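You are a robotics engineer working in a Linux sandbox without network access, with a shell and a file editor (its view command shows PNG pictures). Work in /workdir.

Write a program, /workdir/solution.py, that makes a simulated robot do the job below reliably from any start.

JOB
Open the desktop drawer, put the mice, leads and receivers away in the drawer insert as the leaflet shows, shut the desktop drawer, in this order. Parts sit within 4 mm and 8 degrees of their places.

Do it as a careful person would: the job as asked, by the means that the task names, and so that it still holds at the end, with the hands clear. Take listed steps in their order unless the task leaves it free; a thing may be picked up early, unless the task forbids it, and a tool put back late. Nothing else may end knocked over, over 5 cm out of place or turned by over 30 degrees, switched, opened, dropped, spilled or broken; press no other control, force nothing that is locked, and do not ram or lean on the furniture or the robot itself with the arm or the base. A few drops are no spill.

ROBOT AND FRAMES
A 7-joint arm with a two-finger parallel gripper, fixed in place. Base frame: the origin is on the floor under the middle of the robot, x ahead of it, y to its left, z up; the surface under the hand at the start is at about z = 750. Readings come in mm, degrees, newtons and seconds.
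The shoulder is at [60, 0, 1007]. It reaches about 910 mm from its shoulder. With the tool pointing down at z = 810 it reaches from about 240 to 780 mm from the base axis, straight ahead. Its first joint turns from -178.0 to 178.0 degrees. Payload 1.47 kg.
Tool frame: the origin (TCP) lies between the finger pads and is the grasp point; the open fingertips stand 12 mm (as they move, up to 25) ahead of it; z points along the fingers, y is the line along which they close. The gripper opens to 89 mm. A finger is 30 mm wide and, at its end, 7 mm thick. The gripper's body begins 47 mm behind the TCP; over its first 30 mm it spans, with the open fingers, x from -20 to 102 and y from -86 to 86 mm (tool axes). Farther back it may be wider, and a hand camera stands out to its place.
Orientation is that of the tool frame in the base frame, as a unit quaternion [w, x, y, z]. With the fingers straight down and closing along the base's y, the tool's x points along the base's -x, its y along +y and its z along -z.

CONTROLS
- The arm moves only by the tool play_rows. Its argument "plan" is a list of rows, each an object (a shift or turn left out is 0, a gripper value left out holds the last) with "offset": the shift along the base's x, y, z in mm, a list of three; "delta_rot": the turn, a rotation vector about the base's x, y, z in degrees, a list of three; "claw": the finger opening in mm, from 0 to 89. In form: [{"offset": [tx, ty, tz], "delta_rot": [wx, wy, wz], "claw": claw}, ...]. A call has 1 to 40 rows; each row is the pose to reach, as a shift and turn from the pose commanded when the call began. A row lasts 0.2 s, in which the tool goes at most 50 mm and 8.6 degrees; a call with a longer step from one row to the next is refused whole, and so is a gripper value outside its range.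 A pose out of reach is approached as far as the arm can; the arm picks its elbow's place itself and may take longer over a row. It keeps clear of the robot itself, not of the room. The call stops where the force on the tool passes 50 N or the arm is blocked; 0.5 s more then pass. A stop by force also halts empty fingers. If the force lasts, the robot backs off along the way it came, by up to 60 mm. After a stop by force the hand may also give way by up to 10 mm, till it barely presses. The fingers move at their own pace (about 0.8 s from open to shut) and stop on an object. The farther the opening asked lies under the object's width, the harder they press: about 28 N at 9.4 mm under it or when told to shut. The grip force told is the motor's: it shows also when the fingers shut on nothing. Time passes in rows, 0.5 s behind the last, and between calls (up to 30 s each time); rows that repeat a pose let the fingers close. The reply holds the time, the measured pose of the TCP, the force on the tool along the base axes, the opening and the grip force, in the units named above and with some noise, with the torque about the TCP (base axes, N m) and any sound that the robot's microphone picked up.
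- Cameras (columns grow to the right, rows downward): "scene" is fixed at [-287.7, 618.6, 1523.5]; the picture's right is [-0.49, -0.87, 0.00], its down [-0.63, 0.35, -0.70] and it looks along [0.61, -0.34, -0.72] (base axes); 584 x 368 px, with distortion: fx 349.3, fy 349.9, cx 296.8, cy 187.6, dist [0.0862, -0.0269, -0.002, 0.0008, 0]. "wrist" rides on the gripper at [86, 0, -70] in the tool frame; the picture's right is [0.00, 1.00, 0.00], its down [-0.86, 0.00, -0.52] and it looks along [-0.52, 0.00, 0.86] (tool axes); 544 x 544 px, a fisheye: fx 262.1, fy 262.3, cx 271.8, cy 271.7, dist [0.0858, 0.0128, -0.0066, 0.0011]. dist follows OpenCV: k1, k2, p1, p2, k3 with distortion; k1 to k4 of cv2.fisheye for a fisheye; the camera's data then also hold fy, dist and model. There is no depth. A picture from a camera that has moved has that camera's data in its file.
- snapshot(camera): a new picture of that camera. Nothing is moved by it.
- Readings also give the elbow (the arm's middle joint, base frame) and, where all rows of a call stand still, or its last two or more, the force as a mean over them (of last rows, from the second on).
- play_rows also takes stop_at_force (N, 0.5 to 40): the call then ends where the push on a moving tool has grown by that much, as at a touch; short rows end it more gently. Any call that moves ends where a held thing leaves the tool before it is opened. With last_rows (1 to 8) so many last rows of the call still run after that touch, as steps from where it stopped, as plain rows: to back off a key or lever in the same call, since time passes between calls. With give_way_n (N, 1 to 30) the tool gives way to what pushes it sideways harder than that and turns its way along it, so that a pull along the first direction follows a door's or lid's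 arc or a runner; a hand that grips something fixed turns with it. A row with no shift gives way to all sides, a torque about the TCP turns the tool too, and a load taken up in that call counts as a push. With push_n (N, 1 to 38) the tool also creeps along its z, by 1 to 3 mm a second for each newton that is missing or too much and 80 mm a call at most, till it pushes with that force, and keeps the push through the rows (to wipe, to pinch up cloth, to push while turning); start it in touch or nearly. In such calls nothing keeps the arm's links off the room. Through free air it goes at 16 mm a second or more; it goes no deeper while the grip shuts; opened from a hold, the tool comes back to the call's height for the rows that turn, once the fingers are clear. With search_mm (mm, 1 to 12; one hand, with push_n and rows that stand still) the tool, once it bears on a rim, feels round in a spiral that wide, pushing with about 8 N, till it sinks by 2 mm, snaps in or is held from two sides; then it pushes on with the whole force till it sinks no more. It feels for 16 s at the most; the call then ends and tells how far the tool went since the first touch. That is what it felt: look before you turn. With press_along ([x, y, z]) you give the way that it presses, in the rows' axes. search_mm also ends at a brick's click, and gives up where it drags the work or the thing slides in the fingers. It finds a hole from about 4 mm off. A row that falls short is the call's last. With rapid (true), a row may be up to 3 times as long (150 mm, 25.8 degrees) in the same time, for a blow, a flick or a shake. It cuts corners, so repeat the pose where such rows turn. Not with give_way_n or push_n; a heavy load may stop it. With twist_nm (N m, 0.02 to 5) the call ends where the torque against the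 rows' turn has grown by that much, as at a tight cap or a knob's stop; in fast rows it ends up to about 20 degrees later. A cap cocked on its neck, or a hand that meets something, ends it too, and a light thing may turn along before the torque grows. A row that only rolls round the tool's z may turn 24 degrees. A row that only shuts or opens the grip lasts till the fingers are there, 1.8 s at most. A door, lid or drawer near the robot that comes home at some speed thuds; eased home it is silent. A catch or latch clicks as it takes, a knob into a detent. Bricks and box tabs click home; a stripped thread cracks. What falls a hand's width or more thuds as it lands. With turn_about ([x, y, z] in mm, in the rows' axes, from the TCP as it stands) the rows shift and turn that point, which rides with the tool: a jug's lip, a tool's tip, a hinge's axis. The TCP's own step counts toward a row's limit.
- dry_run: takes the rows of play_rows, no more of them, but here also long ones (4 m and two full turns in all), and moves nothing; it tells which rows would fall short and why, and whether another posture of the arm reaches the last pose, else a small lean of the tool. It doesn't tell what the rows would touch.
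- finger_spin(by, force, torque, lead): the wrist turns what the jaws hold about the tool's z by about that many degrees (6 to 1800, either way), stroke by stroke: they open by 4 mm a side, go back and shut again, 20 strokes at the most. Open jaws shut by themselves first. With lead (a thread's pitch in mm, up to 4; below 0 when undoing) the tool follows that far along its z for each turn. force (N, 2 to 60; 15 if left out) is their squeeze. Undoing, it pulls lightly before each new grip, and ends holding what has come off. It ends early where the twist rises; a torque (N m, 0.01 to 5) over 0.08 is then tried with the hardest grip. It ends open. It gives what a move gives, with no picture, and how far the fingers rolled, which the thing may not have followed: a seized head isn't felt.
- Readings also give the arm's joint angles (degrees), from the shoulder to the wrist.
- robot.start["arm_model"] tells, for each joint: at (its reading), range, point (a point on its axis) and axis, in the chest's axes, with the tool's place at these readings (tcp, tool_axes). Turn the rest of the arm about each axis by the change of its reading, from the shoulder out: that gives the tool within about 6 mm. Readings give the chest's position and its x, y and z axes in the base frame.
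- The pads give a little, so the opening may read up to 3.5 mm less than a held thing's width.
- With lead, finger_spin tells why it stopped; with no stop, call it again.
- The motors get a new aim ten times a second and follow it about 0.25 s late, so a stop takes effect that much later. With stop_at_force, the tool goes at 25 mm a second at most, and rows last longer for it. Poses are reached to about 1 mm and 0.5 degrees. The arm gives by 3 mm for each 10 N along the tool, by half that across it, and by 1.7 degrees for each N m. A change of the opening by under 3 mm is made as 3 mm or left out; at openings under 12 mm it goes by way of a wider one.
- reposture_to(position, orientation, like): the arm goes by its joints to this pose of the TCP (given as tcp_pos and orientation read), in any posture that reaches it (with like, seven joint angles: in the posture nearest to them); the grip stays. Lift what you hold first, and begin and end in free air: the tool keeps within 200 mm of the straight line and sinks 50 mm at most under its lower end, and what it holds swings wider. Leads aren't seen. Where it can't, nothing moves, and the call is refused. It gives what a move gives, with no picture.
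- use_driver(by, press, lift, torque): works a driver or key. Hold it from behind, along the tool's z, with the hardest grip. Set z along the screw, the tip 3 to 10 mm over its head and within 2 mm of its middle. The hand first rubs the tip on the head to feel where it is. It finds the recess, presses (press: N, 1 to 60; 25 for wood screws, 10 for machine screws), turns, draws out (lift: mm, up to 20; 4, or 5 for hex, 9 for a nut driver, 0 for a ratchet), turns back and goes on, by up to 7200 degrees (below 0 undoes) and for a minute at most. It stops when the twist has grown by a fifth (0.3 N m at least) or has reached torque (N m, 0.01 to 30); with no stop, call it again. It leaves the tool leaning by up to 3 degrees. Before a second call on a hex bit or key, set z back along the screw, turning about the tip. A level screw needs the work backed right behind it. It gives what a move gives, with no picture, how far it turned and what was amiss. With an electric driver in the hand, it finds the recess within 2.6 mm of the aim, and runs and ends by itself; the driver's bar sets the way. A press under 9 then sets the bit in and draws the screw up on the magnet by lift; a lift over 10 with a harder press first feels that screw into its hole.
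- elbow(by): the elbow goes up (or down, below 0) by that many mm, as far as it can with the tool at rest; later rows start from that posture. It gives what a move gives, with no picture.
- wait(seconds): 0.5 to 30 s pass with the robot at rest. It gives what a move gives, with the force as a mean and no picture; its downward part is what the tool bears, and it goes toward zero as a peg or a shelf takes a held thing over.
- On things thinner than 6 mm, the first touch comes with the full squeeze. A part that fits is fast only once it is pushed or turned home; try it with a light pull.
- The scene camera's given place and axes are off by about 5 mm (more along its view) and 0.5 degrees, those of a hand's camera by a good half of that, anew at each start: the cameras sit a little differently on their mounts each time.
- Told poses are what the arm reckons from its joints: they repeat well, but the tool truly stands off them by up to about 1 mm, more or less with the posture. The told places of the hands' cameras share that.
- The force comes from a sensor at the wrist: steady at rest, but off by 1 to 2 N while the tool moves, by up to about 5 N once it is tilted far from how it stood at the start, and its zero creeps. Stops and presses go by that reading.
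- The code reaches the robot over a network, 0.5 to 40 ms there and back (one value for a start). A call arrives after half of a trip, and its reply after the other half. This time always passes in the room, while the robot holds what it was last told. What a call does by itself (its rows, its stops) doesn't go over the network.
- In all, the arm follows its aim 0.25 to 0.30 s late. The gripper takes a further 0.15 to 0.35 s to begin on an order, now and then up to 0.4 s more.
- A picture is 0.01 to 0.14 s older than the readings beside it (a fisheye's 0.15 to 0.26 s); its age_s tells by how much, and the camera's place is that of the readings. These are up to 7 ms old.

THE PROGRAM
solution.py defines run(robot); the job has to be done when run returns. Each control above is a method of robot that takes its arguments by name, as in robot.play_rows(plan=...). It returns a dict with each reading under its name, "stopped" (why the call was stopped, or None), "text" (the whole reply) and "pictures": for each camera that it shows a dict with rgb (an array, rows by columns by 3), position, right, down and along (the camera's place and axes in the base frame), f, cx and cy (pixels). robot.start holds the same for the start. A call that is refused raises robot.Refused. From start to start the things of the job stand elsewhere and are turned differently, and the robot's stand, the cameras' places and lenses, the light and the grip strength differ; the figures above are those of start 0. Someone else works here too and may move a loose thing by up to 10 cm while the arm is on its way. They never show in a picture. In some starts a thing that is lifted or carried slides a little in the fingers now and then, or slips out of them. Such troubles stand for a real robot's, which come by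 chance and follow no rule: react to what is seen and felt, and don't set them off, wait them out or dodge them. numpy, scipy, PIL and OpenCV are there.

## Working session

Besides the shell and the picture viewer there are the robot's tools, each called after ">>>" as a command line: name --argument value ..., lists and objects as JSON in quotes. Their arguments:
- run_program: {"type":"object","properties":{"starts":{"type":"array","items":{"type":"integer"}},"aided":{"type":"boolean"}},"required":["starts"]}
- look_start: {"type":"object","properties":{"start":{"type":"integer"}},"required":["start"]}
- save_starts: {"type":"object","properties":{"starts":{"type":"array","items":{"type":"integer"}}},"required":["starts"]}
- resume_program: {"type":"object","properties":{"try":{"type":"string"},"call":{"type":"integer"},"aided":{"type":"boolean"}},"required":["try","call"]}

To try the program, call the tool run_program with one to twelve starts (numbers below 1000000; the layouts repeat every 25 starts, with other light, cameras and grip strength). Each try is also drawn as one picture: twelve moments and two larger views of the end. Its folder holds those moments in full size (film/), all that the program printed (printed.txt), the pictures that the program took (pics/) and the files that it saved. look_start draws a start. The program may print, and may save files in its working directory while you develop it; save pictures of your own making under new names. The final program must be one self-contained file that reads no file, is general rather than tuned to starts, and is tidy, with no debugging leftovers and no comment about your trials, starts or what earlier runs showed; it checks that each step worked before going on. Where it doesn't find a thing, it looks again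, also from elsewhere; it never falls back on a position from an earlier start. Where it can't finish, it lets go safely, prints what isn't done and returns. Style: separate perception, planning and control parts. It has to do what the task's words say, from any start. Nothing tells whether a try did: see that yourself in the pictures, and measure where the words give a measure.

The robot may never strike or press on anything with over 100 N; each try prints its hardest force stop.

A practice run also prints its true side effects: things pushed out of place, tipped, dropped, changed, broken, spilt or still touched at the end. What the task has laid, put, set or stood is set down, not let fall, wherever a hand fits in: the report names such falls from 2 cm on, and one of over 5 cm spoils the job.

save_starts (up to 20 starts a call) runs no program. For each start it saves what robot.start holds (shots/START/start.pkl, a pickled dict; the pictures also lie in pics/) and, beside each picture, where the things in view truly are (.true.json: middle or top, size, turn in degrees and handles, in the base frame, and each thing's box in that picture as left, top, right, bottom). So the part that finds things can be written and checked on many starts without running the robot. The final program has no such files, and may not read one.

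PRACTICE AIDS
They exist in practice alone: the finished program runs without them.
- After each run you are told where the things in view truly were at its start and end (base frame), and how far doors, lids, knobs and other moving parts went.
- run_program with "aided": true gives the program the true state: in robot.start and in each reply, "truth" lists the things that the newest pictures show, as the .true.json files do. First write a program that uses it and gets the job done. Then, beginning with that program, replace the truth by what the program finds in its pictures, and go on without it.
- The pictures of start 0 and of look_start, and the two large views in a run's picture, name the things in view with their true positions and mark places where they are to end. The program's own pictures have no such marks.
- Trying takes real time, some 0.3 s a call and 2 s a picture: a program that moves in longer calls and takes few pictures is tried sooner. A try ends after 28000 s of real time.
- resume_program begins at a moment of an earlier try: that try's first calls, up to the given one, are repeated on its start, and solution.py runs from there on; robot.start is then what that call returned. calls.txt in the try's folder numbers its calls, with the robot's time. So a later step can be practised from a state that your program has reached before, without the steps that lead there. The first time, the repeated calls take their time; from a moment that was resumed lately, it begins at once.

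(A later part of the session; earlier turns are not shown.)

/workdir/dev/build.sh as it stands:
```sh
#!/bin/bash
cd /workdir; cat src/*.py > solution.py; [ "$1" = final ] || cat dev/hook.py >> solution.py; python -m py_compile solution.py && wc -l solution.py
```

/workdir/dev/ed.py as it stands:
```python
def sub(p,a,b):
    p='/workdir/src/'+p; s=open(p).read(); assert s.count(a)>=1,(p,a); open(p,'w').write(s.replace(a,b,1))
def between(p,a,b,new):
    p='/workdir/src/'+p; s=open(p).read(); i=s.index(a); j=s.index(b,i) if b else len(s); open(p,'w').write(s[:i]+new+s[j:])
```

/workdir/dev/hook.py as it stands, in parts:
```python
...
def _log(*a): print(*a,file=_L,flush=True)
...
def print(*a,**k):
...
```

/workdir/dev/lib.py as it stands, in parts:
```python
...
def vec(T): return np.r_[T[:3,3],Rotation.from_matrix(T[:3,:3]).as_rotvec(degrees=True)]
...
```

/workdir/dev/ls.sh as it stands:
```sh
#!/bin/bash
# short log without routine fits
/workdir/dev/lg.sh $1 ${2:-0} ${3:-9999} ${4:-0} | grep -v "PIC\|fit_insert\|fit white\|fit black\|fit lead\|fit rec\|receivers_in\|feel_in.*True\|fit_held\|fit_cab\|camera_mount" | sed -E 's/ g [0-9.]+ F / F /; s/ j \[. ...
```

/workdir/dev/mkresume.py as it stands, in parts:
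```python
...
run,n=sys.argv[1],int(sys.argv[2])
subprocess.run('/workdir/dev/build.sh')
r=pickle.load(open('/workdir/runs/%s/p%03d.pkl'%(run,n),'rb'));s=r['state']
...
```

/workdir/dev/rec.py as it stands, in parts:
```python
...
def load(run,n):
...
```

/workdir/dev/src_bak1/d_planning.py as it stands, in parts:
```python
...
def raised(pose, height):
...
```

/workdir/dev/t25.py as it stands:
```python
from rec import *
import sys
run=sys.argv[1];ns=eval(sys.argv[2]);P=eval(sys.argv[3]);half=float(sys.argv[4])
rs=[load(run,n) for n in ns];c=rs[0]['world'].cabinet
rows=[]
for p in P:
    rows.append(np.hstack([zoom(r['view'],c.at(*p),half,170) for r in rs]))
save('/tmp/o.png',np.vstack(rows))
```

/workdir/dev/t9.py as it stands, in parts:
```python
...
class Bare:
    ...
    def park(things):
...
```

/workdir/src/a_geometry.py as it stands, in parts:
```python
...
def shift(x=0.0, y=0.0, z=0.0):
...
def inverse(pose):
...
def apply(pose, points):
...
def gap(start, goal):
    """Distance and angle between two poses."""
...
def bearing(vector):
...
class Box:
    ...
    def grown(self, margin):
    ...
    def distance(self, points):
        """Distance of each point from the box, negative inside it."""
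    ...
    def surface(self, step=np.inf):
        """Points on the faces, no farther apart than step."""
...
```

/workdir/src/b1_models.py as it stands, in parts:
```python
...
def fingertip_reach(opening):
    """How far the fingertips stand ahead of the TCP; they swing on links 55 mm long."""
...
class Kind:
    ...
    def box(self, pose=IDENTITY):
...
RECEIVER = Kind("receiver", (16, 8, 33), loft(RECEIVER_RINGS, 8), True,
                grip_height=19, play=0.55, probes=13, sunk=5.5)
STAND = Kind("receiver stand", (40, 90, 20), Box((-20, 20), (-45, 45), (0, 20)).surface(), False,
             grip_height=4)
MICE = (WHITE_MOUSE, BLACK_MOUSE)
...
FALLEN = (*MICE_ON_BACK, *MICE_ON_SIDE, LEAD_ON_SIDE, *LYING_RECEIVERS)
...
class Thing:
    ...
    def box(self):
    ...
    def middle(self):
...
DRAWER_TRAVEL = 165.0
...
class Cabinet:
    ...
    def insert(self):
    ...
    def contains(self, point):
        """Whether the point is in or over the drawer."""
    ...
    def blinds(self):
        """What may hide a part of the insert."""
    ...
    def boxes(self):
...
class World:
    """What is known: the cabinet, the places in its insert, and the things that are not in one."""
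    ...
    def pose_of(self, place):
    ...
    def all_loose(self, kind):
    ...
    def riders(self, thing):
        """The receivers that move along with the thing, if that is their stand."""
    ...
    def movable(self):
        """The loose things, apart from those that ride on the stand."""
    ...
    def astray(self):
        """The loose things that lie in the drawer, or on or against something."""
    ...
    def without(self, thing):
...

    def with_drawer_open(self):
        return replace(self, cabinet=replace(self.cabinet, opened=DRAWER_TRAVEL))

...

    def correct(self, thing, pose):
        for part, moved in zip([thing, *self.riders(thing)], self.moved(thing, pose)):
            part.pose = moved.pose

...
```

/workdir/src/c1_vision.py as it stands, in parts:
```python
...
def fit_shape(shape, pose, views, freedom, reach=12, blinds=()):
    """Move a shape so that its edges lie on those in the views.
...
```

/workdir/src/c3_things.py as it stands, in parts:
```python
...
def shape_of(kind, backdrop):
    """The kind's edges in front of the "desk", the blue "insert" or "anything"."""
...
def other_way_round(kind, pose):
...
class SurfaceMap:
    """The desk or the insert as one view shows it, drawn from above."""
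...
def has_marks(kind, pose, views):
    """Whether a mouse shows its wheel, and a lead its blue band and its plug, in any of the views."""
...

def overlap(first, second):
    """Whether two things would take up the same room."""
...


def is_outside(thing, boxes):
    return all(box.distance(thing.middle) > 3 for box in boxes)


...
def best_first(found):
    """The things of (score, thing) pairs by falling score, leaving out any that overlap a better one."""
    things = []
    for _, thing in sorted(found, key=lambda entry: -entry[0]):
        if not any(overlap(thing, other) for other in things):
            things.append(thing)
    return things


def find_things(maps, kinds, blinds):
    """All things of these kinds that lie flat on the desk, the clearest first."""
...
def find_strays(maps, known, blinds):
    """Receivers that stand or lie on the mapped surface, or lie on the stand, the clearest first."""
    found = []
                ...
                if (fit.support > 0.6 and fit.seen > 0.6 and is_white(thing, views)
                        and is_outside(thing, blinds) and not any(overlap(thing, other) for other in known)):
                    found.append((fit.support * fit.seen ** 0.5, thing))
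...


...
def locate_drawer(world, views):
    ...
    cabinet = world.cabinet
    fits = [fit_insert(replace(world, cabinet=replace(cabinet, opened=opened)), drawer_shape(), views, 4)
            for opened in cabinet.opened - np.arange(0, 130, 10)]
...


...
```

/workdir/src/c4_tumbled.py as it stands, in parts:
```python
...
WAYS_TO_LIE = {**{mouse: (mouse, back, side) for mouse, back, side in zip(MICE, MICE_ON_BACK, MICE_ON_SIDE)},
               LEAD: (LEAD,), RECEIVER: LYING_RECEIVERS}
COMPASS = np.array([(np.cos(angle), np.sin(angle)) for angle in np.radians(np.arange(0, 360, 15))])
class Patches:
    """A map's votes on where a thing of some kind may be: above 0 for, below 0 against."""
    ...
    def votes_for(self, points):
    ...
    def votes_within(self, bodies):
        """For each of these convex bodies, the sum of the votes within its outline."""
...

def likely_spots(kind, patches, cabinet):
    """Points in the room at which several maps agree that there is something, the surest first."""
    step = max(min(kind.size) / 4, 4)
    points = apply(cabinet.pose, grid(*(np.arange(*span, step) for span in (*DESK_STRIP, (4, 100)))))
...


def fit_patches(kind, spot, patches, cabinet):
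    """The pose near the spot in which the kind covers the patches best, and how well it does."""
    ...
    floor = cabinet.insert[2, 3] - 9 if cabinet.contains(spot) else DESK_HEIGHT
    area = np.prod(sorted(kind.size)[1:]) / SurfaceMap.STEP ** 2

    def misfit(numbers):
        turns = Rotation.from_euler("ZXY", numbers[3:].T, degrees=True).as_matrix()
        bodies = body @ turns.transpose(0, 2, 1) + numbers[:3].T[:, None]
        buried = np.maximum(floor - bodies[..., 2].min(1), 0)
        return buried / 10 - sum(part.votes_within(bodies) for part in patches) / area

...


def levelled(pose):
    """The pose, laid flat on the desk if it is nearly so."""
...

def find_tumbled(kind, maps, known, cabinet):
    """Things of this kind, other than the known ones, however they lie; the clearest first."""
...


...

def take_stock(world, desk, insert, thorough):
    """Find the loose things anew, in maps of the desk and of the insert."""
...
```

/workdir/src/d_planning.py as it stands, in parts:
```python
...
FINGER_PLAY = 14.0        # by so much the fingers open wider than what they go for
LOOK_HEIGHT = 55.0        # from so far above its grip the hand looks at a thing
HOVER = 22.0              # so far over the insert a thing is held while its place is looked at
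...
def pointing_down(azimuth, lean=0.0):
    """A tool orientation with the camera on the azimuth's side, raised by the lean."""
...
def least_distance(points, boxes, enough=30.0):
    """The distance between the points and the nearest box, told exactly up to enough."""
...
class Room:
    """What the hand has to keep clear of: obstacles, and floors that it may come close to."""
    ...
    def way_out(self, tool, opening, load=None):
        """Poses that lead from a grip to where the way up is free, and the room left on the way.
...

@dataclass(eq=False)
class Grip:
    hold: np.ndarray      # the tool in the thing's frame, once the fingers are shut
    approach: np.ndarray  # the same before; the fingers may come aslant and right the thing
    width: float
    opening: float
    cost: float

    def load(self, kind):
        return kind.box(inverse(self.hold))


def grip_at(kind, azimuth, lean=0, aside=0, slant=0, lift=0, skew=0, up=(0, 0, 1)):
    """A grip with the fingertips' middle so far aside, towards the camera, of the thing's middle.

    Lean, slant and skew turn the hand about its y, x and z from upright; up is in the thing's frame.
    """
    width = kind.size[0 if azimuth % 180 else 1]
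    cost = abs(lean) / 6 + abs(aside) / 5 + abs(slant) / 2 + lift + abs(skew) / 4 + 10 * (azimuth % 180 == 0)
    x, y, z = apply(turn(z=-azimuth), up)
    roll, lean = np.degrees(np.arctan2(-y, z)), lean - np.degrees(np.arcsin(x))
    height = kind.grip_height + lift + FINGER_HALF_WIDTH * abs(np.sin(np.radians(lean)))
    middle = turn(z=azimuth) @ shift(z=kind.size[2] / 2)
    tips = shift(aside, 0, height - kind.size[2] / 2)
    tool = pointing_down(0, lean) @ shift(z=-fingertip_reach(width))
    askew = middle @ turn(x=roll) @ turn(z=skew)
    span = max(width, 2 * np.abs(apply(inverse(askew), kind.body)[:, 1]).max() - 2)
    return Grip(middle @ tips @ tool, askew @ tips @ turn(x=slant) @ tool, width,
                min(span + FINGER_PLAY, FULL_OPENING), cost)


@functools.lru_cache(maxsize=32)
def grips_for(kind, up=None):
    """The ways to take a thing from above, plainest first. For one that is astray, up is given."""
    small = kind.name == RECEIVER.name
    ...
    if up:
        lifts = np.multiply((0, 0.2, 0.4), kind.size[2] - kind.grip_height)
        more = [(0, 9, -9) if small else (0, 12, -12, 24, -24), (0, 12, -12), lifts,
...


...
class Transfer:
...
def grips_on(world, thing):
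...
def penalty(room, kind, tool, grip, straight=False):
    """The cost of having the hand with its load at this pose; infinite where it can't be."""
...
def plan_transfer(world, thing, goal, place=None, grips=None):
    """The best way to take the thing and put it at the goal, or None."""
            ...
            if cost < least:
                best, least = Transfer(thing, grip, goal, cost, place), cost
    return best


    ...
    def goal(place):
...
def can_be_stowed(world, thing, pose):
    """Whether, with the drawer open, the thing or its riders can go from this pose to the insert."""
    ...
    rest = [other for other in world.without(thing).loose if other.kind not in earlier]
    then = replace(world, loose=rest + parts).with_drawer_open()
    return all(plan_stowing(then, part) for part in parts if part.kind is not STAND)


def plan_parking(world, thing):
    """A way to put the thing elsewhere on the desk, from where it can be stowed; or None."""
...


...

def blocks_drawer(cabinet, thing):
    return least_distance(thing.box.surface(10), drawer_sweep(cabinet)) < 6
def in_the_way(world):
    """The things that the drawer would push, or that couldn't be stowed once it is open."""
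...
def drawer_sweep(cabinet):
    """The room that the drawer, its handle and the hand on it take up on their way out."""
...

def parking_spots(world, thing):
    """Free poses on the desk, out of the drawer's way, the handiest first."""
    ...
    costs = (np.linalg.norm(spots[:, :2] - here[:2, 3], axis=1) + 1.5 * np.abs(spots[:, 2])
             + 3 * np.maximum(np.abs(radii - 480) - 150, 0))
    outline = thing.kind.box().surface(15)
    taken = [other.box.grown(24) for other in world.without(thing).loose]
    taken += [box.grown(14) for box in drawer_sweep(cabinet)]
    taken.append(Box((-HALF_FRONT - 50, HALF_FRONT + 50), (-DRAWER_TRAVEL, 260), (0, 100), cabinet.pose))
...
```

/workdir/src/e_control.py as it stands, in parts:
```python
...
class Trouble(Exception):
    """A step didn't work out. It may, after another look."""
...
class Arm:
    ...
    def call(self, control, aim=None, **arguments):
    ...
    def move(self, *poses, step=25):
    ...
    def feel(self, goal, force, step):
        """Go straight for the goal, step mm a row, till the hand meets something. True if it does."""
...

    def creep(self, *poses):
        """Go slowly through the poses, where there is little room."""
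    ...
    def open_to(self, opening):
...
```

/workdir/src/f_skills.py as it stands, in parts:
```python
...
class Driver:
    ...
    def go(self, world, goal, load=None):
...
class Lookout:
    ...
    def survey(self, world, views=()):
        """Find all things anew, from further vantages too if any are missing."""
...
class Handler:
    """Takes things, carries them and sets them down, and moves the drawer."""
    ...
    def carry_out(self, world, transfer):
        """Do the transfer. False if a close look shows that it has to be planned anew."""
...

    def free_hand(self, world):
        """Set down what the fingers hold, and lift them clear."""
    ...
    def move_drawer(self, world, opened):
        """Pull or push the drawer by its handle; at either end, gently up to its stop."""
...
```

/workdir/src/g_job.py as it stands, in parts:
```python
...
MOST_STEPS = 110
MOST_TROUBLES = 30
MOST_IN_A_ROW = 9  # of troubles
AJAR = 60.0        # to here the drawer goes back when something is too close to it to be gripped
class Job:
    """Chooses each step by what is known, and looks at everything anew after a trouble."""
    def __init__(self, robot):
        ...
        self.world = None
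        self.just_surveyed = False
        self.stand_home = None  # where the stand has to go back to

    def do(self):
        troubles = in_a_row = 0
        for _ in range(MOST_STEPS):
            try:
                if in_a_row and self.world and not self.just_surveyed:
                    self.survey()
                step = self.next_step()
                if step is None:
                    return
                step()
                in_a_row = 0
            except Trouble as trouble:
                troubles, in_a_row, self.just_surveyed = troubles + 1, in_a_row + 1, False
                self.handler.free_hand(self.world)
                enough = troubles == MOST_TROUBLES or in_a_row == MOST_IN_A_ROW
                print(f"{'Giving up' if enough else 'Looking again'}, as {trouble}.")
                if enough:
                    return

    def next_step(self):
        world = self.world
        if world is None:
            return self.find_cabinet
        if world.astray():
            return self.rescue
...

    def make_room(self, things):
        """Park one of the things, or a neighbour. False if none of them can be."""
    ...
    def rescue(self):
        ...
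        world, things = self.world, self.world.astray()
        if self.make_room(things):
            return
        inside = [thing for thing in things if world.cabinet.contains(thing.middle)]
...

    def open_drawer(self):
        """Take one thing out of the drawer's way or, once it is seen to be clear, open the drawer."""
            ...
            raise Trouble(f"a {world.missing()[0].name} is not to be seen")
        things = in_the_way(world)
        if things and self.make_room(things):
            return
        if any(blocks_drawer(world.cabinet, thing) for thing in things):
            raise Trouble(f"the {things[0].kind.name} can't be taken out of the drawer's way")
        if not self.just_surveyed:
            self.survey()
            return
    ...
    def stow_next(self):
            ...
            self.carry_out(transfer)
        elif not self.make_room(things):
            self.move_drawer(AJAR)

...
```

View /tmp/o.png

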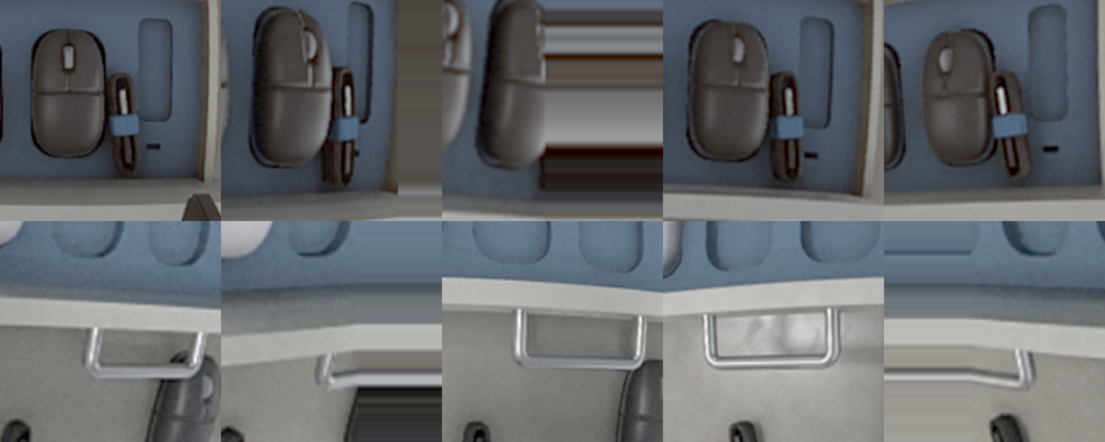

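```bash
cd /workdir; rm -rf dev/src_bak5; cp -r src dev/src_bak5; cat > /tmp/e.py <<'E'
import sys;sys.path.insert(0,'/workdir/dev')
from ed import *
# ---- perception
between('c4_tumbled.py',"def likely_spots(","    step = max(min",'''def patches_for(kind, maps, world):
    walls = [wall.grown(1) for wall in world.cabinet.boxes()[:-1]]
    return [Patches(surface, kind, world.things(), walls) for surface in maps]


def cover_of(kind, bodies, patches):
    """For each of these bodies of a kind, by about how many maps more show it than don't."""
    area = np.prod(sorted(kind.size)[1:]) / SurfaceMap.STEP ** 2
    return sum(part.votes_within(bodies) for part in patches) / area


def likely_spots(kind, patches, cabinet):
    """Points in the room at which several maps agree that there is something, the surest first."""
''')
sub('c4_tumbled.py',"    area = np.prod(sorted(kind.size)[1:]) / SurfaceMap.STEP ** 2\n\n    def misfit","\n    def misfit")
sub('c4_tumbled.py',"buried / 10 - sum(part.votes_within(bodies) for part in patches) / area","buried / 10 - cover_of(kind, bodies, patches)")
between('c4_tumbled.py',"def find_tumbled(","def take_stock(",'''def find_tumbled(kind, maps, world):
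    """Things of this kind, however they lie; the clearest first."""
    patches, walls, found = patches_for(kind, maps, world), world.cabinet.boxes()[:-1], []
    for spot in itertools.islice(likely_spots(kind, patches, world.cabinet), 3):
        telling = [part for part in patches if abs(part.votes_for(spot[None])[0]) > 0.02]
        views = sorted({part.surface.view for part in telling},
                       key=lambda view: np.linalg.norm(view.eye - spot))[:4]
        for way in WAYS_TO_LIE[kind]:
            pose, cover = fit_patches(way, spot, telling, world.cabinet)
            for start in (pose, other_way_round(way, pose)):
                fit = fit_shape(shape_of(way, "anything"), start, views, (3, 3, 3, 6, 4, 4), 6, walls)
                thing = Thing(way, levelled(fit.pose))
                marked = way in MICE and has_marks(way, fit.pose, views)
                likelihood = 1 + 0.25 * marked - 0.4 * fit.pose[2, 0] ** 2  # it seldom rests on an edge
                if (fit.support > (0.6 if kind is RECEIVER else 0.42) and cover > 0.5
                        and is_outside(thing, walls) and is_new(thing, world.things())):
                    found.append((fit.support * cover * likelihood, thing))
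    return best_first(found)


def find_fallen(kind, maps, world):
    """Mice or leads that lie flat on the desk, but on their side or back; the clearest first."""
    patches, ways = patches_for(kind, maps, world), [way for way in FALLEN if way.standing is kind]
    return [thing for thing in find_things(maps, ways, world.cabinet.boxes())
            if cover_of(kind, apply(thing.pose, thing.kind.body)[None], patches)[0] > 0.5
            and is_new(thing, world.things())]


def searches_for(kind, world, desk, insert, thorough):
    """What one search after another finds of a kind that is missing; desk and insert are maps."""
    if kind is RECEIVER:
        yield find_strays(desk, world.things(), world.cabinet.boxes())
        yield find_strays(insert, world.things(), world.cabinet.blinds())
    if insert:
        yield find_tumbled(kind, insert, world)
    if thorough and kind is not RECEIVER:
        yield find_fallen(kind, desk, world)
    if thorough:
        yield find_tumbled(kind, desk + insert, world)


''')
between('c3_things.py',"def overlap(","def is_outside",'''def is_new(thing, others):
    """Whether the thing doesn't take up the same room as any of the others."""
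    return all(thing.box.distance(other.middle) >= 3 and other.box.distance(thing.middle) >= 3
               for other in others)


''')
sub('c3_things.py',"if not any(overlap(thing, other) for other in things):","if is_new(thing, things):")
sub('c3_things.py',"not any(overlap(thing, other) for other in known)","is_new(thing, known)")
# ---- world
sub('b1_models.py',"    def with_drawer_open(self):",'''    def with_only(self, *things):
        return replace(self, places=[], loose=list(things))

    def with_drawer_open(self):''')
sub('b1_models.py',"    def correct(self, thing, pose):",'''    def unpack(self, place):
        """Take what sits in the place as a loose thing."""
        place.stowed = place.filled = False
        self.loose.append(Thing(place.kind, self.pose_of(place)))

    def correct(self, thing, pose):''')
# ---- planning
sub('d_planning.py',"lifts = np.multiply((0, 0.2, 0.4), kind.size[2] - kind.grip_height)",
 "shares = (0, 0.2) if kind in MICE else (0, 0.2, 0.4)  # a mouse's dome gives no hold\n        lifts = np.multiply(shares, kind.size[2] - kind.grip_height)")
sub('d_planning.py',"best, least = Transfer(thing, grip, goal, cost, place), cost","best, least = Transfer(thing, grip, goal, cost + gap(thing.pose, goal)[0] / 150, place), cost")
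between('d_planning.py',"def plan_parking(","def blocks_drawer",'''def is_usable(grip, thing, room):
    return penalty(room, thing.kind, thing.pose @ grip.approach, grip) < np.inf


def usable_grips(world, thing, most):
    """The plainest grips by which the thing can be taken from where it is."""
    room = Room(world.without(thing))
    usable = (grip for grip in grips_on(world, thing) if is_usable(grip, thing, room))
    return list(itertools.islice(usable, most))


def plan_parking(world, thing, away_from=()):
    """A way to put the thing elsewhere on the desk, from where it can be stowed; or None."""
    grips = usable_grips(world, thing, 30)
    for spot in itertools.islice(parking_spots(world, thing, away_from), 60 if grips else 0):
        transfer = plan_transfer(world, thing, spot, grips=grips)
        if transfer and can_be_stowed(world, thing, spot):
            return transfer
    return None


def hinderers(world, thing, others):
    """The fewest of these others that would have to go for the thing to be gripped."""
    rooms = [(other, Room(world.with_only(other, *world.riders(other)))) for other in others
             if other is not thing and gap(other.pose, thing.pose)[0] < 250]
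    return min(([other for other, room in rooms if not is_usable(grip, thing, room)]
                for grip in usable_grips(world.with_only(thing), thing, 24)), key=len, default=[])


def plan_making_room(world, things):
    """A way to park one of the things or, if none can be, one that hinders that; or None."""
    things = [thing for thing in world.movable() if {thing, *world.riders(thing)} & set(things)]
    plans = itertools.chain((plan_parking(world, thing) for thing in things),
                            (plan_parking(world, other, [thing]) for thing in things
                             for other in hinderers(world, thing, world.movable())))
    return next(filter(None, plans), None)


def place_to_empty(world, things):
    """A place whose content hinders gripping one of the things, and can be taken out; or None."""
    seated = {Thing(place.kind, world.pose_of(place)): place for place in world.places if place.filled}
    unpacked = world.with_only(*world.loose, *seated)
    return next((seated[other] for thing in things for other in hinderers(world, thing, seated)
                 if usable_grips(unpacked, other, 1)), None)


def plan_drag(world, thing):
    """Tool poses between which the fingertips, laid on the thing, draw it into the open; or None."""
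    room, body = Room(world.without(thing)), apply(thing.pose, thing.kind.body)
    top = np.r_[thing.middle[:2], body[:, 2].max()]

    def crowding(way):
        return sum(np.maximum(20 - box.distance(body + way), 0).mean() ** 2 for box in room.obstacles)

    def gives_grip(way):
        moved = Thing(thing.kind, shift(*way) @ thing.pose)
        return bool(usable_grips(replace(world, loose=world.without(thing).loose + [moved]), moved, 1))

    ways = [np.r_[length * heading, 0] for heading in COMPASS for length in (25, 40)]
    ways = sorted((way for way in ways if max(crowding(way / 2), crowding(way)) < crowding(0)), key=crowding)
    for way in sorted(ways[:8], key=lambda way: not gives_grip(way)):
        for lean, azimuth in itertools.product((0, 15, -15), (90, -90, 0, 180)):
            tool = (shift(*top) @ pointing_down(bearing(thing.pose[:3, 0]) + azimuth, lean)
                    @ shift(z=-fingertip_reach(DRAG_OPENING)))
            ends = tool, shift(*way) @ tool
            if all(len(room.way_out(end, DRAG_OPENING)[0] or ()) == 1 for end in ends):
                return ends
    return None


def is_beside_drawer(cabinet, thing):
    near = least_distance(thing.box.surface(10), cabinet.boxes(), 70) < 70
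    return near and not cabinet.contains(thing.middle)


''')
sub('d_planning.py',"def parking_spots(world, thing):","def parking_spots(world, thing, away_from):")
sub('d_planning.py',"             + 3 * np.maximum(np.abs(radii - 480) - 150, 0))","             + 3 * np.maximum(np.abs(radii - 480) - 150, 0) + 2 * np.maximum(front + 90 - spots[:, 1], 0))")
sub('d_planning.py',"    taken += [box.grown(14) for box in drawer_sweep(cabinet)]","    taken += [other.box.grown(70) for other in away_from] + [box.grown(14) for box in drawer_sweep(cabinet)]")
sub('d_planning.py',"LOOK_HEIGHT = ","DRAG_OPENING = 5.0        # of the fingers, when they draw a thing along by its top\nLOOK_HEIGHT = ")
# ---- control
sub('e_control.py',"    def creep(self",'''    def wipe(self, way, force):
        """Go along the way in small steps, pressing on what is under the fingertips."""
        plan = [{"offset": (share * way).tolist()} for share in np.linspace(0, 1, 17)]
        self.call("play_rows", plan=plan, push_n=force, press_along=[0, 0, -1])

    def creep(self''')
sub('f_skills.py',"    def free_hand(self",'''    def drag(self, world, start, end):
        """Lay the fingertips on a thing, and draw it along."""
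        arm = self.arm
        self.driver.go(world, raised(start, LOOK_HEIGHT))
        arm.open_to(DRAG_OPENING)
        if not arm.feel(raised(start, 10), 3, 5) and arm.feel(raised(start, -8), 3, 1.5):
            arm.wipe(end[:3, 3] - start[:3, 3], 4)
        arm.move(raised(arm.aim, LOOK_HEIGHT))

    def free_hand(self''')
# ---- job
between('g_job.py',"    def make_room(","    def open_drawer(",'''    def park(self, things):
        transfer = plan_making_room(self.world, things)
        if transfer:
            for stand in self.world.all_loose(STAND):
                if self.stand_home is None and stand.box.distance(transfer.thing.middle) < 15:
                    self.stand_home = stand.pose
            self.carry_out(transfer)
        return bool(transfer)

    def draw_drawer_back(self, things):
        cabinet = self.world.cabinet
        helps = cabinet.is_open and any(is_beside_drawer(cabinet, thing) for thing in things)
        if helps:
            self.move_drawer(AJAR)
            self.survey()
        return helps

    def drag(self, things):
        plans = (plan_drag(self.world, thing) for thing in self.world.movable()
                 if thing in things and thing.kind is not STAND)
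        ends = next(filter(None, plans), None)
        if ends:
            self.handler.drag(self.world, *ends)
            self.survey()
        return bool(ends)

    def unpack_neighbour(self, things):
        place = place_to_empty(self.world, things)
        if place:
            self.world.unpack(place)
        return bool(place)

    def make_room(self, things):
        """Lay one of the things where it can be gripped well, or bring that a step nearer."""
        means = [self.park, self.draw_drawer_back, self.drag, self.unpack_neighbour]
        if self.in_a_row % 3 == 2 and not things[0].on_desk:  # gripping it where it lies has failed
            means.insert(0, self.drag)
        if not any(attempt(things) for attempt in means):
            raise Trouble(f"there is no room to grip the {things[0].kind.name}")

    def rescue(self):
        self.make_room(self.world.astray())

''')
between('g_job.py',"        things = in_the_way(world)","        if not self.just_surveyed:",'''        things = in_the_way(world)
        if any(blocks_drawer(world.cabinet, thing) for thing in things):
            self.make_room(things)
            return
        if self.park(things):
            return
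''')
sub('g_job.py',"        elif not self.make_room(things):\n            self.move_drawer(AJAR)","        else:\n            self.make_room(things)")
between('g_job.py',"    def do(self):","    def next_step",'''    def do(self):
        troubles = 0
        for _ in range(MOST_STEPS):
            try:
                if self.in_a_row and self.world and not self.just_surveyed:
                    self.survey()
                step = self.next_step()
                if step is None:
                    return
                step()
                self.in_a_row = 0
            except Trouble as trouble:
                troubles, self.in_a_row, self.just_surveyed = troubles + 1, self.in_a_row + 1, False
                self.handler.free_hand(self.world)
                enough = troubles == MOST_TROUBLES or self.in_a_row == MOST_IN_A_ROW
                print(f"{'Giving up' if enough else 'Looking again'}, as {trouble}.")
                if enough:
                    return

''')
sub('g_job.py',"        self.just_surveyed = False\n        self.stand_home","        self.just_surveyed = False\n        self.in_a_row = 0       # troubles since the last step that went well\n        self.stand_home")
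E
python /tmp/e.py; grep -n "overlap(" src/*.py; cat dev/mkresume.py; cat >> dev/lib.py <<'E'
def overlap(a,b): return not is_new(a,[b])
E
cat >> dev/hook.py <<'E'
_dg=Handler.drag
def _drag(self,W,a,b):
    C=inverse(W.cabinet.pose);_log('== DRAG',apply(C,a[:3,3]).round(),apply(C,b[:3,3]).round());_dg(self,W,a,b)
Handler.drag=_drag
_up=World.unpack
def _unp(self,p): _log('== UNPACK',self.places.index(p));_up(self,p)
World.unpack=_unp
E
cat dev/lg.sh
```

```text
# mkresume.py run pic [extra.py]: solution.py that goes on with the world as logged at that picture
import sys,pickle,subprocess
run,n=sys.argv[1],int(sys.argv[2])
subprocess.run('/workdir/dev/build.sh')
r=pickle.load(open('/workdir/runs/%s/p%03d.pkl'%(run,n),'rb'));s=r['state']
code='''
def _restore(job):
    K={k.name:k for k in (*STOWING_ORDER,STAND)};K.update({k.name+str(i):k for i,k in enumerate((*FALLEN,LEAD_ON_BACK))})
    W=World(Cabinet(np.array(%r),np.array(%r),%r),places_for([WHITE_MOUSE]*2+[BLACK_MOUSE]*2),[Thing(K[k],np.array(p)) for k,p in %r])
    for p,f in zip(W.places,%r): p.filled=p.stowed=f
    job.world=W;job.lookout.cameras.mount=np.array(%r)
_ji2=Job.__init__
def _j2(self,robot):
    if 'wrist' not in robot.start.get('pictures',{}): robot.start['pictures']=robot.snapshot(camera='wrist')['pictures']
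    _ji2(self,robot);_restore(self)
Job.__init__=_j2
'''%(s['cab'][0].tolist(),s['cab'][1].tolist(),float(s['cab'][2]),[(k,p.tolist()) for k,p in s['loose']],[bool(f) for f in s['filled']],r['mount'].tolist())
open('/workdir/solution.py','a').write(code+(open(sys.argv[3]).read() if len(sys.argv)>3 else ''))
print('resume at call',r['call']-1,r['who'])
#!/bin/bash
# compact log: lg.sh run from to [all]
f=$(ls -d /workdir/runs/$1*|head -1)/log.txt
awk -v a=${2:-0} -v b=${3:-9999} -v all=${4:-0} '/^#/{n=substr($1,2)+0} n>=a&&n<=b{ if($0~/^#/&&$2!="PIC"&&!all) next; print}' $f | sed -E 's/play<(travel<|feel<)?//; s/<(carry_out|persist|do|run|stow|make_room|open_drawer)//g; s/stopped in row ([0-9]+): the force on the tool changed.*/TOUCH \1/; s/ +/ /g; s/\[ /[/g; s/wrist<//; s/ cpu [0-9]+//' | cut -c1-170
```

```bash
cd /workdir; cat > /tmp/e.py <<'E'
import sys;sys.path.insert(0,'/workdir/dev')
from ed import *
between('d_planning.py',"def is_beside_drawer(","def blocks_drawer","")
sub('b1_models.py',"    def with_drawer_open(self):\n        return replace(self, cabinet=replace(self.cabinet, opened=DRAWER_TRAVEL))","    def with_drawer_at(self, opened):\n        return replace(self, cabinet=replace(self.cabinet, opened=opened))")
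sub('d_planning.py',".with_drawer_open()",".with_drawer_at(DRAWER_TRAVEL)")
sub('c3_things.py',"replace(world, cabinet=replace(cabinet, opened=opened))","world.with_drawer_at(opened)")
between('g_job.py',"        cabinet = self.world.cabinet\n        helps","        if helps:",'''        world = self.world
        outside = [thing for thing in things if not world.cabinet.contains(thing.middle)]
        helps = world.cabinet.is_open and bool(plan_making_room(world.with_drawer_at(AJAR), outside))
''')
E
python /tmp/e.py; sed -i 's/with_drawer_open()/with_drawer_at(165)/' dev/t*.py; cd dev; cat > t32.py <<'E'
from rec import *
class Bare:
    def shows_bare(s,p): return np.ones(len(p),bool)
r=load(sys.argv[1],int(sys.argv[2]));W=r['world'];W.maps=[Bare()];C=inverse(W.cabinet.pose)
ths=W.astray() or [t for t in W.loose if t.kind.standing];print(r['who'],[(t.kind.name,apply(C,t.middle).round()) for t in ths])
def T(n,f):
    t0=time.time();x=f();print(n,'%.1fs'%(time.time()-t0),end=' ');return x
tr=T('room',lambda:plan_making_room(W,ths));print(tr and (tr.thing.kind.name,apply(C,tr.thing.middle).round(),apply(C,tr.goal[:3,3]).round()))
e=T('drag',lambda:plan_drag(W,ths[0]));print(e and [vec(C@x).round() for x in e])
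p=T('empty',lambda:place_to_empty(W,ths));print(p and W.places.index(p))
E
python t32.py 041_start111 52; python t32.py 041_start169 30;  grep -n -A3 "w0(-132" ../runs/041_start169/log.txt | head -1 | cut -c1-20; grep -n "TRANSFER lead \[ -58" -A8 ../runs/041_start169/log.txt | grep PIC | head -1
```

```text
wrist<look_at<reach_for<carry_out<carry_out<make_room [('lead', array([ 169., -100.,   35.]))]
room 3.3s None
drag 0.9s [array([ 169., -100.,   69.,  135., -119.,   -0.]), array([ 197.,  -72.,   69.,  135., -119.,   -0.])]
empty 1.8s None
wrist<look_at<reach_for<carry_out<carry_out<stow_next [('white mouse', array([-132., -221.,   16.]))]
room 2.6s ('receiver stand', array([-218., -217.,   10.]), array([-320., -290.,    0.]))
drag 0.7s [array([-132., -221.,   56.,  109., -143.,   -0.]), array([-132., -261.,   56.,  109., -143.,   -0.])]
empty 0.4s None
182:    SURVEY 00000
212-#170 PIC 34 wrist<look_at<reach_for<carry_out<carry_out<make_room cpu 113
```

```bash
cd /workdir; sed -i "s/job.world=W;job.lookout/job.in_a_row=1;job.world=W;job.lookout/" dev/mkresume.py; dev/build.sh; python -u dev/smoke.py 031_start124 24 | tail -1; python dev/mkresume.py 041_start111 47
```

```text
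2499 solution.py
SMOKE OK
2499 solution.py
resume at call 236 wrist<views_from<check_drawer<survey<survey<do
```

>>> resume_program --try "041_start111" --call 236 --aided true

```text
start 111: the program ran to its end; ended at 1010 s after 234 calls; force stops 0; side effects: none; picture: runs/042_start111/film.png
truly, at the start (base frame, mm): desktop drawer middle [497.0, 525.0, 780.0], slid to 0.0 (shut 0.0, open 165.0); white travel mouse middle [241.0, 459.0, 766.0], turned 135.0 degrees; white travel mouse middle [62.0, 626.0, 766.0], turned 53.0 degrees; black travel mouse middle [531.0, 216.0, 766.0], turned 135.0 degrees; black travel mouse middle [521.0, 47.0, 766.0], turned -43.0 degrees; tied lead middle [657.0, 98.0, 758.0], turned 34.0 degrees; white receiver middle [70.0, 472.0, 775.0], turned -41.0 degrees; tied lead middle [429.0, 284.0, 758.0], turned -46.0 degrees; white receiver middle [103.0, 443.0, 775.0], turned -41.0 degrees
truly, at the end (base frame, mm): desktop drawer middle [497.0, 525.0, 780.0], slid to -0.0 (shut 0.0, open 165.0); leaflet middle [544.0, 561.0, 971.0], turned -46.0 degrees; receiver stand middle [86.0, 457.0, 760.0], turned -41.0 degrees
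truly, parts that move: desktop drawer slides from 0 (shut) to 165 (open) mm: 0 at the start, 0 to 165 on the way, -0 at the end
#233 Everything is put away and the drawer is shut.
calls 233 pics 46 cpu 99 wall 787
```

```bash
cd /workdir; dev/ls.sh 042_start111 | grep -v "plug_depth\|locate_dr" | sed 's/ r^0([-0-9,]*)//g' | cut -c1-125; grep -A9 "== DRAG" runs/042_start111/log.txt | grep -v "follow_route" | sed -E 's/ j \[.*\] / /; s/<drag.*(rescue|do|run)//' | cut -c1-150 | head -8; python dev/ver.py 042
```

```text
 SURVEY 11110000 l(121,-230,8) S(-242,-279,10) l^10(169,-100,36) 
== DRAG [169 -100 69] [197 -72 69]
 SURVEY 11110000 l(120,-230,8) S(-243,-279,10) l^9(170,-90,35) 
== DRAG [170 -90 69] [198 -61 69]
 SURVEY 11110000 l(120,-230,8) S(-243,-278,10) MISSING
 SURVEY 11110000 l(120,-230,8) S(-243,-278,10) l^5(180,-88,35) 
> lead [179 -88 7] -> [340 -95 0] desk az0 lean5
** Looking again, as the thing slipped out of the fingers.
 SURVEY 11110000 l(120,-230,8) S(-243,-279,10) l^5(182,-104,36) 
> lead [181 -104 -172] -> [180 -230 -0] desk az-90 lean11
 SURVEY 11110000 l(178,-229,8) l(121,-230,8) S(-242,-279,10) 
> lead [120 -229 0] -> [-198 -55 0 ] place az90 lean10
> lead [178 -229 -1] -> [198 -55 -0] place az90 lean18
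> receiver [-220 -278 -175] -> [-198 -120 180 ] place az-90 lean0
> receiver [-263 -282 -175] -> [198 -119 180] place az-90 lean0
** Everything is put away and the drawer is shut.
== DRAG [ 169. -100.   69.] [197. -72.  69.]
#17 t529 open_to 3 [504.4 292.9 874.4] e[ 0.2  0.  -0.1] w 4.9 g 0.1 F [-0.4, -0.2, 0.4]  
#18 t531 play<feel 9 [504.5 292.7 829.4] e[ 0.3 -0.2 -0.1] w 4.9 g 0.1 F [-0.4, 0.0, 0.5]  
#19 t533 play<feel 12 [504.1 293.1 818.8] e[-0.1  0.2  7.3] w 4.9 g 0.0 F [-0.7, -0.3, 0.9] stopped in row 9: the force on the tool changed by as much
#20 t537 wipe 17 [544.4 292.7 815.5]  w 4.9 g 0.1 F [-0.5, 0.2, 0.1]  
#21 t539 play<travel<move<drag<drag<make_room 6 [543.9 292.6 870.4] e[-0.5 -0.1 -0.1] w 4.9 g 0.1 F [-0.5, -0.2, -0.2]  
--
== DRAG [170. -90.  69.] [198. -61.  69.]
042_start111 ins w 1.4 z0.0 0° | w 1.1 z0.0 -1° | b 2.3 z0.0 0° | b 1.8 z0.0 0° | l 0.7 z0.0 0° | l 1.5 z0.0 0° | r 2.1 z-0.5 -1° | r 2.1 z-0.5 0°
```

```bash
cd /workdir; grep "locate_drawer\|== DRAG\|wipe" runs/042_start111/log.txt | sed -E 's/ j \[.*\] / /' | cut -c1-100 | head -9
```

```text
    locate_drawer 166.7 change [ 1.   0.3 -0.2]
== DRAG [ 169. -100.   69.] [197. -72.  69.]
#20 t537 wipe<drag<drag<make_room<rescue<do 17 [544.4 292.7 815.5]  w 4.9 g 0.1 F [-0.5, 0.2, 0.1]  
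    locate_drawer 157.9 change [0.5 8.8 0. ]
== DRAG [170. -90.  69.] [198. -61.  69.]
#45 t605 wipe<drag<drag<make_room<rescue<do 17 [552.5 298.  818.8]  w 4.6 g 0.0 F [-1.1, -1.9, 4.0] 
    locate_drawer 151.1 change [-0.1  6.9  0. ]
    locate_drawer 166.6 change [ 0.4 -1.6  0.1]
    locate_drawer 166.9 change [ 0.1 -0.3 -0.2]
```

```bash
cd /workdir; cat > /tmp/e.py <<'E'
import sys;sys.path.insert(0,'/workdir/dev')
from ed import *
between('d_planning.py',"def plan_drag(","def blocks_drawer",'''@dataclass
class Drag:
    tool: np.ndarray  # with the fingertips on the thing's shoulders
    way: np.ndarray
    opening: float


def plan_drag(world, thing):
    """A way to lay the fingertips on the thing and draw it into the open; or None."""
    rest, body = world.without(thing), apply(thing.pose, thing.kind.body)
    room, opening = Room(rest), 0.75 * np.ptp(thing.kind.body[:, 0])
    top = shift(*thing.middle[:2], body[:, 2].max() - 2)

    def crowding(way):
        return sum(np.maximum(20 - box.distance(body + way), 0).mean() ** 2 for box in room.obstacles)

    def gives_grip(way):
        moved = Thing(thing.kind, shift(*way) @ thing.pose)
        return bool(usable_grips(replace(rest, loose=rest.loose + [moved]), moved, 1))

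    inside = world.cabinet.contains(thing.middle)  # there a pull to the back only takes the drawer along
    ways = [world.cabinet.pose[:3, :2] @ heading * length for heading in COMPASS for length in (25, 40)
            if not (inside and heading[1] > 0.1)]
    ways = sorted((way for way in ways if max(crowding(way / 2), crowding(way)) < crowding(0)), key=crowding)
    for way in sorted(ways[:8], key=lambda way: not gives_grip(way)):
        for lean, azimuth in itertools.product((0, 15, -15), (90, -90)):
            tool = (top @ pointing_down(bearing(thing.pose[:3, 0]) + azimuth, lean)
                    @ shift(z=-fingertip_reach(opening)))
            if all(len(room.way_out(end, opening)[0] or ()) == 1 for end in (tool, shift(*way) @ tool)):
                return Drag(tool, way, opening)
    return None


''')
sub('d_planning.py',"DRAG_OPENING = 5.0        # of the fingers, when they draw a thing along by its top\n","")
between('f_skills.py',"    def drag(","    def free_hand(",'''    def drag(self, world, drag):
        """Lay the fingertips on a thing, and draw it along."""
        arm = self.arm
        self.driver.go(world, raised(drag.tool, LOOK_HEIGHT))
        arm.open_to(drag.opening)
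        if not arm.feel(raised(drag.tool, 12), 3, 5):
            arm.feel(raised(drag.tool, -6), 3, 1.5)
            arm.wipe(drag.way, 3)
        arm.move(raised(arm.aim, LOOK_HEIGHT))

''')
between('g_job.py',"        ends = next(filter","    def unpack_neighbour",'''        drag = next(filter(None, plans), None)
        if drag:
            self.handler.drag(self.world, drag)
            self.survey()
        return bool(drag)

''')
s=open('/workdir/dev/hook.py').read()
s=s.replace("def _drag(self,W,a,b):","def _drag(self,W,d):").replace("apply(C,a[:3,3]).round(),apply(C,b[:3,3]).round());_dg(self,W,a,b)","apply(C,d.tool[:3,3]).round(),(C[:3,:3]@d.way).round());_dg(self,W,d)")
open('/workdir/dev/hook.py','w').write(s)
E
python /tmp/e.py; cat > dev/until.py <<'E'

Job.stow_next=lambda self: 1/0
E
sed -i 's/print(e and \[vec(C@x).round() for x in e\])/print(e and (vec(C@e.tool).round(),C[:3,:3]@e.way))/' dev/t32.py; (cd dev; python t32.py 041_start111 52 | grep drag); python dev/mkresume.py 041_start111 47 dev/until.py
```

```text
drag 0.2s None
2508 solution.py
resume at call 236 wrist<views_from<check_drawer<survey<survey<do
```

```bash
cd /workdir; cat > /tmp/e.py <<'E'
import sys;sys.path.insert(0,'/workdir/dev')
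from ed import *
sub('d_planning.py',"""            if all(len(room.way_out(end, opening)[0] or ()) == 1 for end in (tool, shift(*way) @ tool)):
""","""            ends = raised(tool, 12), shift(*way) @ tool  # on the way down it may touch a neighbour
            if all(len(room.way_out(end, opening)[0] or ()) == 1 for end in ends):
""")
between('g_job.py',"        means = [self.park","        if self.in_a_row % 3",'''        means = [self.park, self.draw_drawer_back, *next(self.last_resorts)]
''')
sub('g_job.py',"        self.stand_home = None  # where","        self.last_resorts = itertools.cycle(itertools.permutations((self.drag, self.unpack_neighbour)))\n        self.stand_home = None  # where")
E
python /tmp/e.py; (cd dev; python t32.py 041_start111 52 | grep drag); python dev/mkresume.py 041_start111 47 dev/until.py
```

```text
drag 0.1s (array([ 169., -100.,   68.,  135., -119.,   -0.]), array([25., -0.,  0.]))
2510 solution.py
resume at call 236 wrist<views_from<check_drawer<survey<survey<do
```

>>> resume_program --try "041_start111" --call 236 --aided true

```text
start 111: the program ran to its end; ended at 629 s after 75 calls; force stops 0; side effects: none; picture: runs/043_start111/film.png
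truly, at the start (base frame, mm): desktop drawer middle [497.0, 525.0, 780.0], slid to 0.0 (shut 0.0, open 165.0); white travel mouse middle [241.0, 459.0, 766.0], turned 135.0 degrees; white travel mouse middle [62.0, 626.0, 766.0], turned 53.0 degrees; black travel mouse middle [531.0, 216.0, 766.0], turned 135.0 degrees; black travel mouse middle [521.0, 47.0, 766.0], turned -43.0 degrees; tied lead middle [657.0, 98.0, 758.0], turned 34.0 degrees; white receiver middle [70.0, 472.0, 775.0], turned -41.0 degrees; tied lead middle [429.0, 284.0, 758.0], turned -46.0 degrees; white receiver middle [103.0, 443.0, 775.0], turned -41.0 degrees
truly, at the end (base frame, mm): desktop drawer middle [380.0, 409.0, 780.0], slid to 164.5 (shut 0.0, open 165.0); white travel mouse middle [313.0, 519.0, 784.0], turned -45.0 degrees; white travel mouse middle [372.0, 459.0, 784.0], turned -45.0 degrees; black travel mouse middle [431.0, 400.0, 784.0], turned -45.0 degrees; black travel mouse middle [491.0, 341.0, 784.0], turned -45.0 degrees; tied lead middle [423.0, 191.0, 758.0], turned 134.0 degrees; white receiver middle [70.0, 472.0, 775.0], turned -41.0 degrees; tied lead middle [378.0, 235.0, 758.0], turned -44.0 degrees; white receiver middle [103.0, 443.0, 775.0], turned -41.0 degrees; drawer insert middle [406.0, 433.0, 769.0], turned -45.0 degrees; leaflet middle [544.0, 561.0, 971.0], turned -46.0 degrees
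truly, parts that move: desktop drawer slides from 0 (shut) to 165 (open) mm: 0 at the start, 0 to 164.9 on the way, 164.5 at the end
402, in run
    job.do()
    ~~~~~~^^
  File "solution.py", line 2242, in do
    step()
    ~~~~^^
  File "solution.py", line 2523, in <lambda>
    Job.stow_next=lambda self: 1/0
                               ~^~
ZeroDivisionError: division by zero

calls 74 pics 15 cpu 37 wall 162
```

```bash
cd /workdir; dev/ls.sh 043_start111 | grep -v "plug_depth\|locate_dr" | sed 's/ r^0([-0-9,]*)//g' | cut -c1-125 | head -6;  grep "feel<drag\|wipe" runs/043_start111/log.txt | sed -E 's/ j \[.*\] / /; s/<drag.*(rescue|do|run)//' | cut -c1-100; dev/ls.sh 041_start138 | grep -v "plug_depth\|locate_dr" | sed 's/ r^0([-0-9,]*)//g; s/ S([-0-9,]*)//; s/Looking again, as//' | cut -c1-110 | awk '/DROP/{f=1} f' | head -44
```

```text
 SURVEY 11110000 l(121,-230,8) S(-243,-279,10) l^8(169,-100,35) 
== DRAG [169 -100 67] [25 -0 0]
 SURVEY 11110000 l(120,-230,8) S(-243,-279,10) l^4(183,-99,36) 
> lead [182 -99 6] -> [180 -230 0] desk az90 lean10
 SURVEY 11110000 l(183,-229,8) l(120,-230,8) S(-243,-279,10) 
Traceback (most recent call last):
#21 t528 play<feel 9 [504.3 291.9 828.9] e[-0.3 -0.6 -0.1] w 15.2 g 0.1 F [-0.5, 0.3, 0.2]  
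#22 t530 play<feel 12 [504.9 292.3 819.2] e[ 0.3 -0.2  8.2] w 15.2 g 0.0 F [-0.3, 0.0, 0.9] stopped 
#23 t534 wipe 17 [521.9 275.5 819. ]  w 15.6 g 1.3 F [-1.8, 1.5, 2.9]  
DROP at [-253 -19 158]
**  drop.
 SURVEY 00000000 w(-336,-48,16) l(41,-228,8) l(141,-272,8) w(-260,-229,16) b(397,-160,16) b(260,-228,16) r^0(-
> white [-260 -229 -0 ] -> [-126 -75 -0 ] place az90 lean10
> white [-335 -48 168] -> [-42 -75 -0 ] place az90 lean10
> black [397 -160 177] -> [126 -75 -0 ] place az90 lean10
> black [259 -227 0] -> [42 -75 0 ] place az90 lean10
DROP at [42 -80 92]
**  drop.
 SURVEY 11010000 l(40,-229,8) l(141,-271,8) b^0(41,-77,34) 
> black [40 -76 -0] -> [240 -230 0] desk az90 lean10
 SURVEY 11010000 l(40,-229,8) l(141,-272,8) b(239,-229,16) 
> black [239 -229 -0 ] -> [42 -75 0 ] place az90 lean10
> lead [141 -272 38] -> [198 -54 0 ] place az-90 lean0
**  the thing slipped out of the fingers.
 SURVEY 11110000 l(146,-253,8) l(41,-228,8) 
> lead [146 -252 34] -> [198 -54 0] place az-90 lean0
DROP at [195 -65 140]
**  drop.
 TRUE tied lead [198 -65 33] yaw -2 tilt 5
 SURVEY 11110000 l(40,-229,8) l^6(197,-64,32) 
> lead [197 -64 177] -> [340 -140 0] desk az-90 lean16
 SURVEY 11110000 l(40,-228,8) l(340,-140,8) 
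> lead [340 -140 180 ] -> [198 -53 0 ] place az-90 lean0
DROP at [254 -88 141]
**  drop.
 TRUE tied lead [261 -94 37] yaw 88 tilt 54
 SURVEY 11110000 l(40,-228,8) MISSING
> lead [40 -228 0] -> [198 -53 0 ] place az90 lean10
**  the hand has met something.
 SURVEY 11110000 l(59,-278,8) MISSING
> lead [58 -277 1] -> [198 -53 0 ] place az90 lean10
**  a lead is not to be seen.
 TRUE tied lead [261 -93 37] yaw 88 tilt 54
 SURVEY 11110100 MISSING
**  a lead is not to be seen.
 SURVEY 11110100 l(260,-89,8) 
> lead [260 -88 73] -> [340 -140 0] desk az90 lean10
**  the lead is no longer where it was.
 TRUE tied lead [298 -39 8] yaw -162 tilt 180
 SURVEY 11110100 l(297,-38,8) 
> lead [297 -38 18] -> [-198 -54 -0 ] place az90 lean10
> lead7 [297 -38 17] -> [400 -200 45] desk az-90 lean0
 TRUE tied lead [400 -200 8] yaw -135 tilt 180
```

```bash
cd /workdir; grep -B32 -m1 "MISSING" runs/041_start138/log.txt | grep PIC | awk '{printf "%s ",$3}'; n=$(grep -B1 -m1 "TRUE tied lead \[261" runs/041_start138/log.txt | head -1 | awk '{print $3}'); echo first $n; cd dev; python t26.py 041_start138 "range($n,$n+9)" LEAD | head -16; python t25.py 041_start138 "range($n,$n+9)" "[(261,-94,37)]" 70
```

```text
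73 74 75 76 77 78 79 80 81 first 73
true [(array([261., -94.,  37.]), 54), (array([  41., -229.,    8.]), 0)]
spot [239. -92.  55.] [0.0, 0.0, 0.0, 0.0, 0.6, 0.7, 0.0, 0.0, 0.0]
   0 cover 0.26 sup 0.41 seen 1.00 [270. -84.  57.] tilt 18 True False
   0 cover 0.26 sup 0.42 seen 1.00 [270. -84.  58.] tilt 18 True False
spot [269. -87.  98.] [0.0, 0.0, 0.0, 0.0, 0.0, 0.8, 0.0, 0.0, 0.0]
   0 cover 0.17 sup 0.29 seen 1.00 [305. -82. 104.] tilt 21 True False
   0 cover 0.17 sup 0.29 seen 1.00 [305. -82. 103.] tilt 21 True False
spot [273. -92.  17.] [0.0, 0.8, 0.9, 0.9, 0.9, 0.0, 0.0, 0.0, 0.0, 0.0, 0.0, 0.0, 0.0, 0.0, 0.0, 0.0]
   0 cover 1.83 sup 0.31 seen 0.73 [260. -77.  10.] tilt 26 True False
   0 cover 1.83 sup 0.31 seen 0.73 [260. -77.  10.] tilt 26 True False
spot [239. -92.  64.] [0.0, 0.7, 0.0, 0.0, 0.3, 0.0, 0.0, 0.0, 0.0, 0.0, 0.0, 0.5, 0.5, 0.0, 0.0, 0.0]
   0 cover 0.69 sup 0.35 seen 0.94 [ 254. -115.   44.] tilt 53 True False
   0 cover 0.69 sup 0.35 seen 0.95 [ 254. -115.   44.] tilt 52 True False
spot [256.  10.  12.] [0.0, -0.0, 0.4, 0.3, 0.1, 0.0, 0.0, 0.0, 0.2, 0.0, 0.2, 0.0, 0.0, 0.0, -0.1, 0.0]
   0 cover 0.75 sup 0.20 seen 0.57 [269.  32.  19.] tilt 24 True False
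   0 cover 0.75 sup 0.21 seen 0.57 [269.  32.  20.] tilt 25 True False
```

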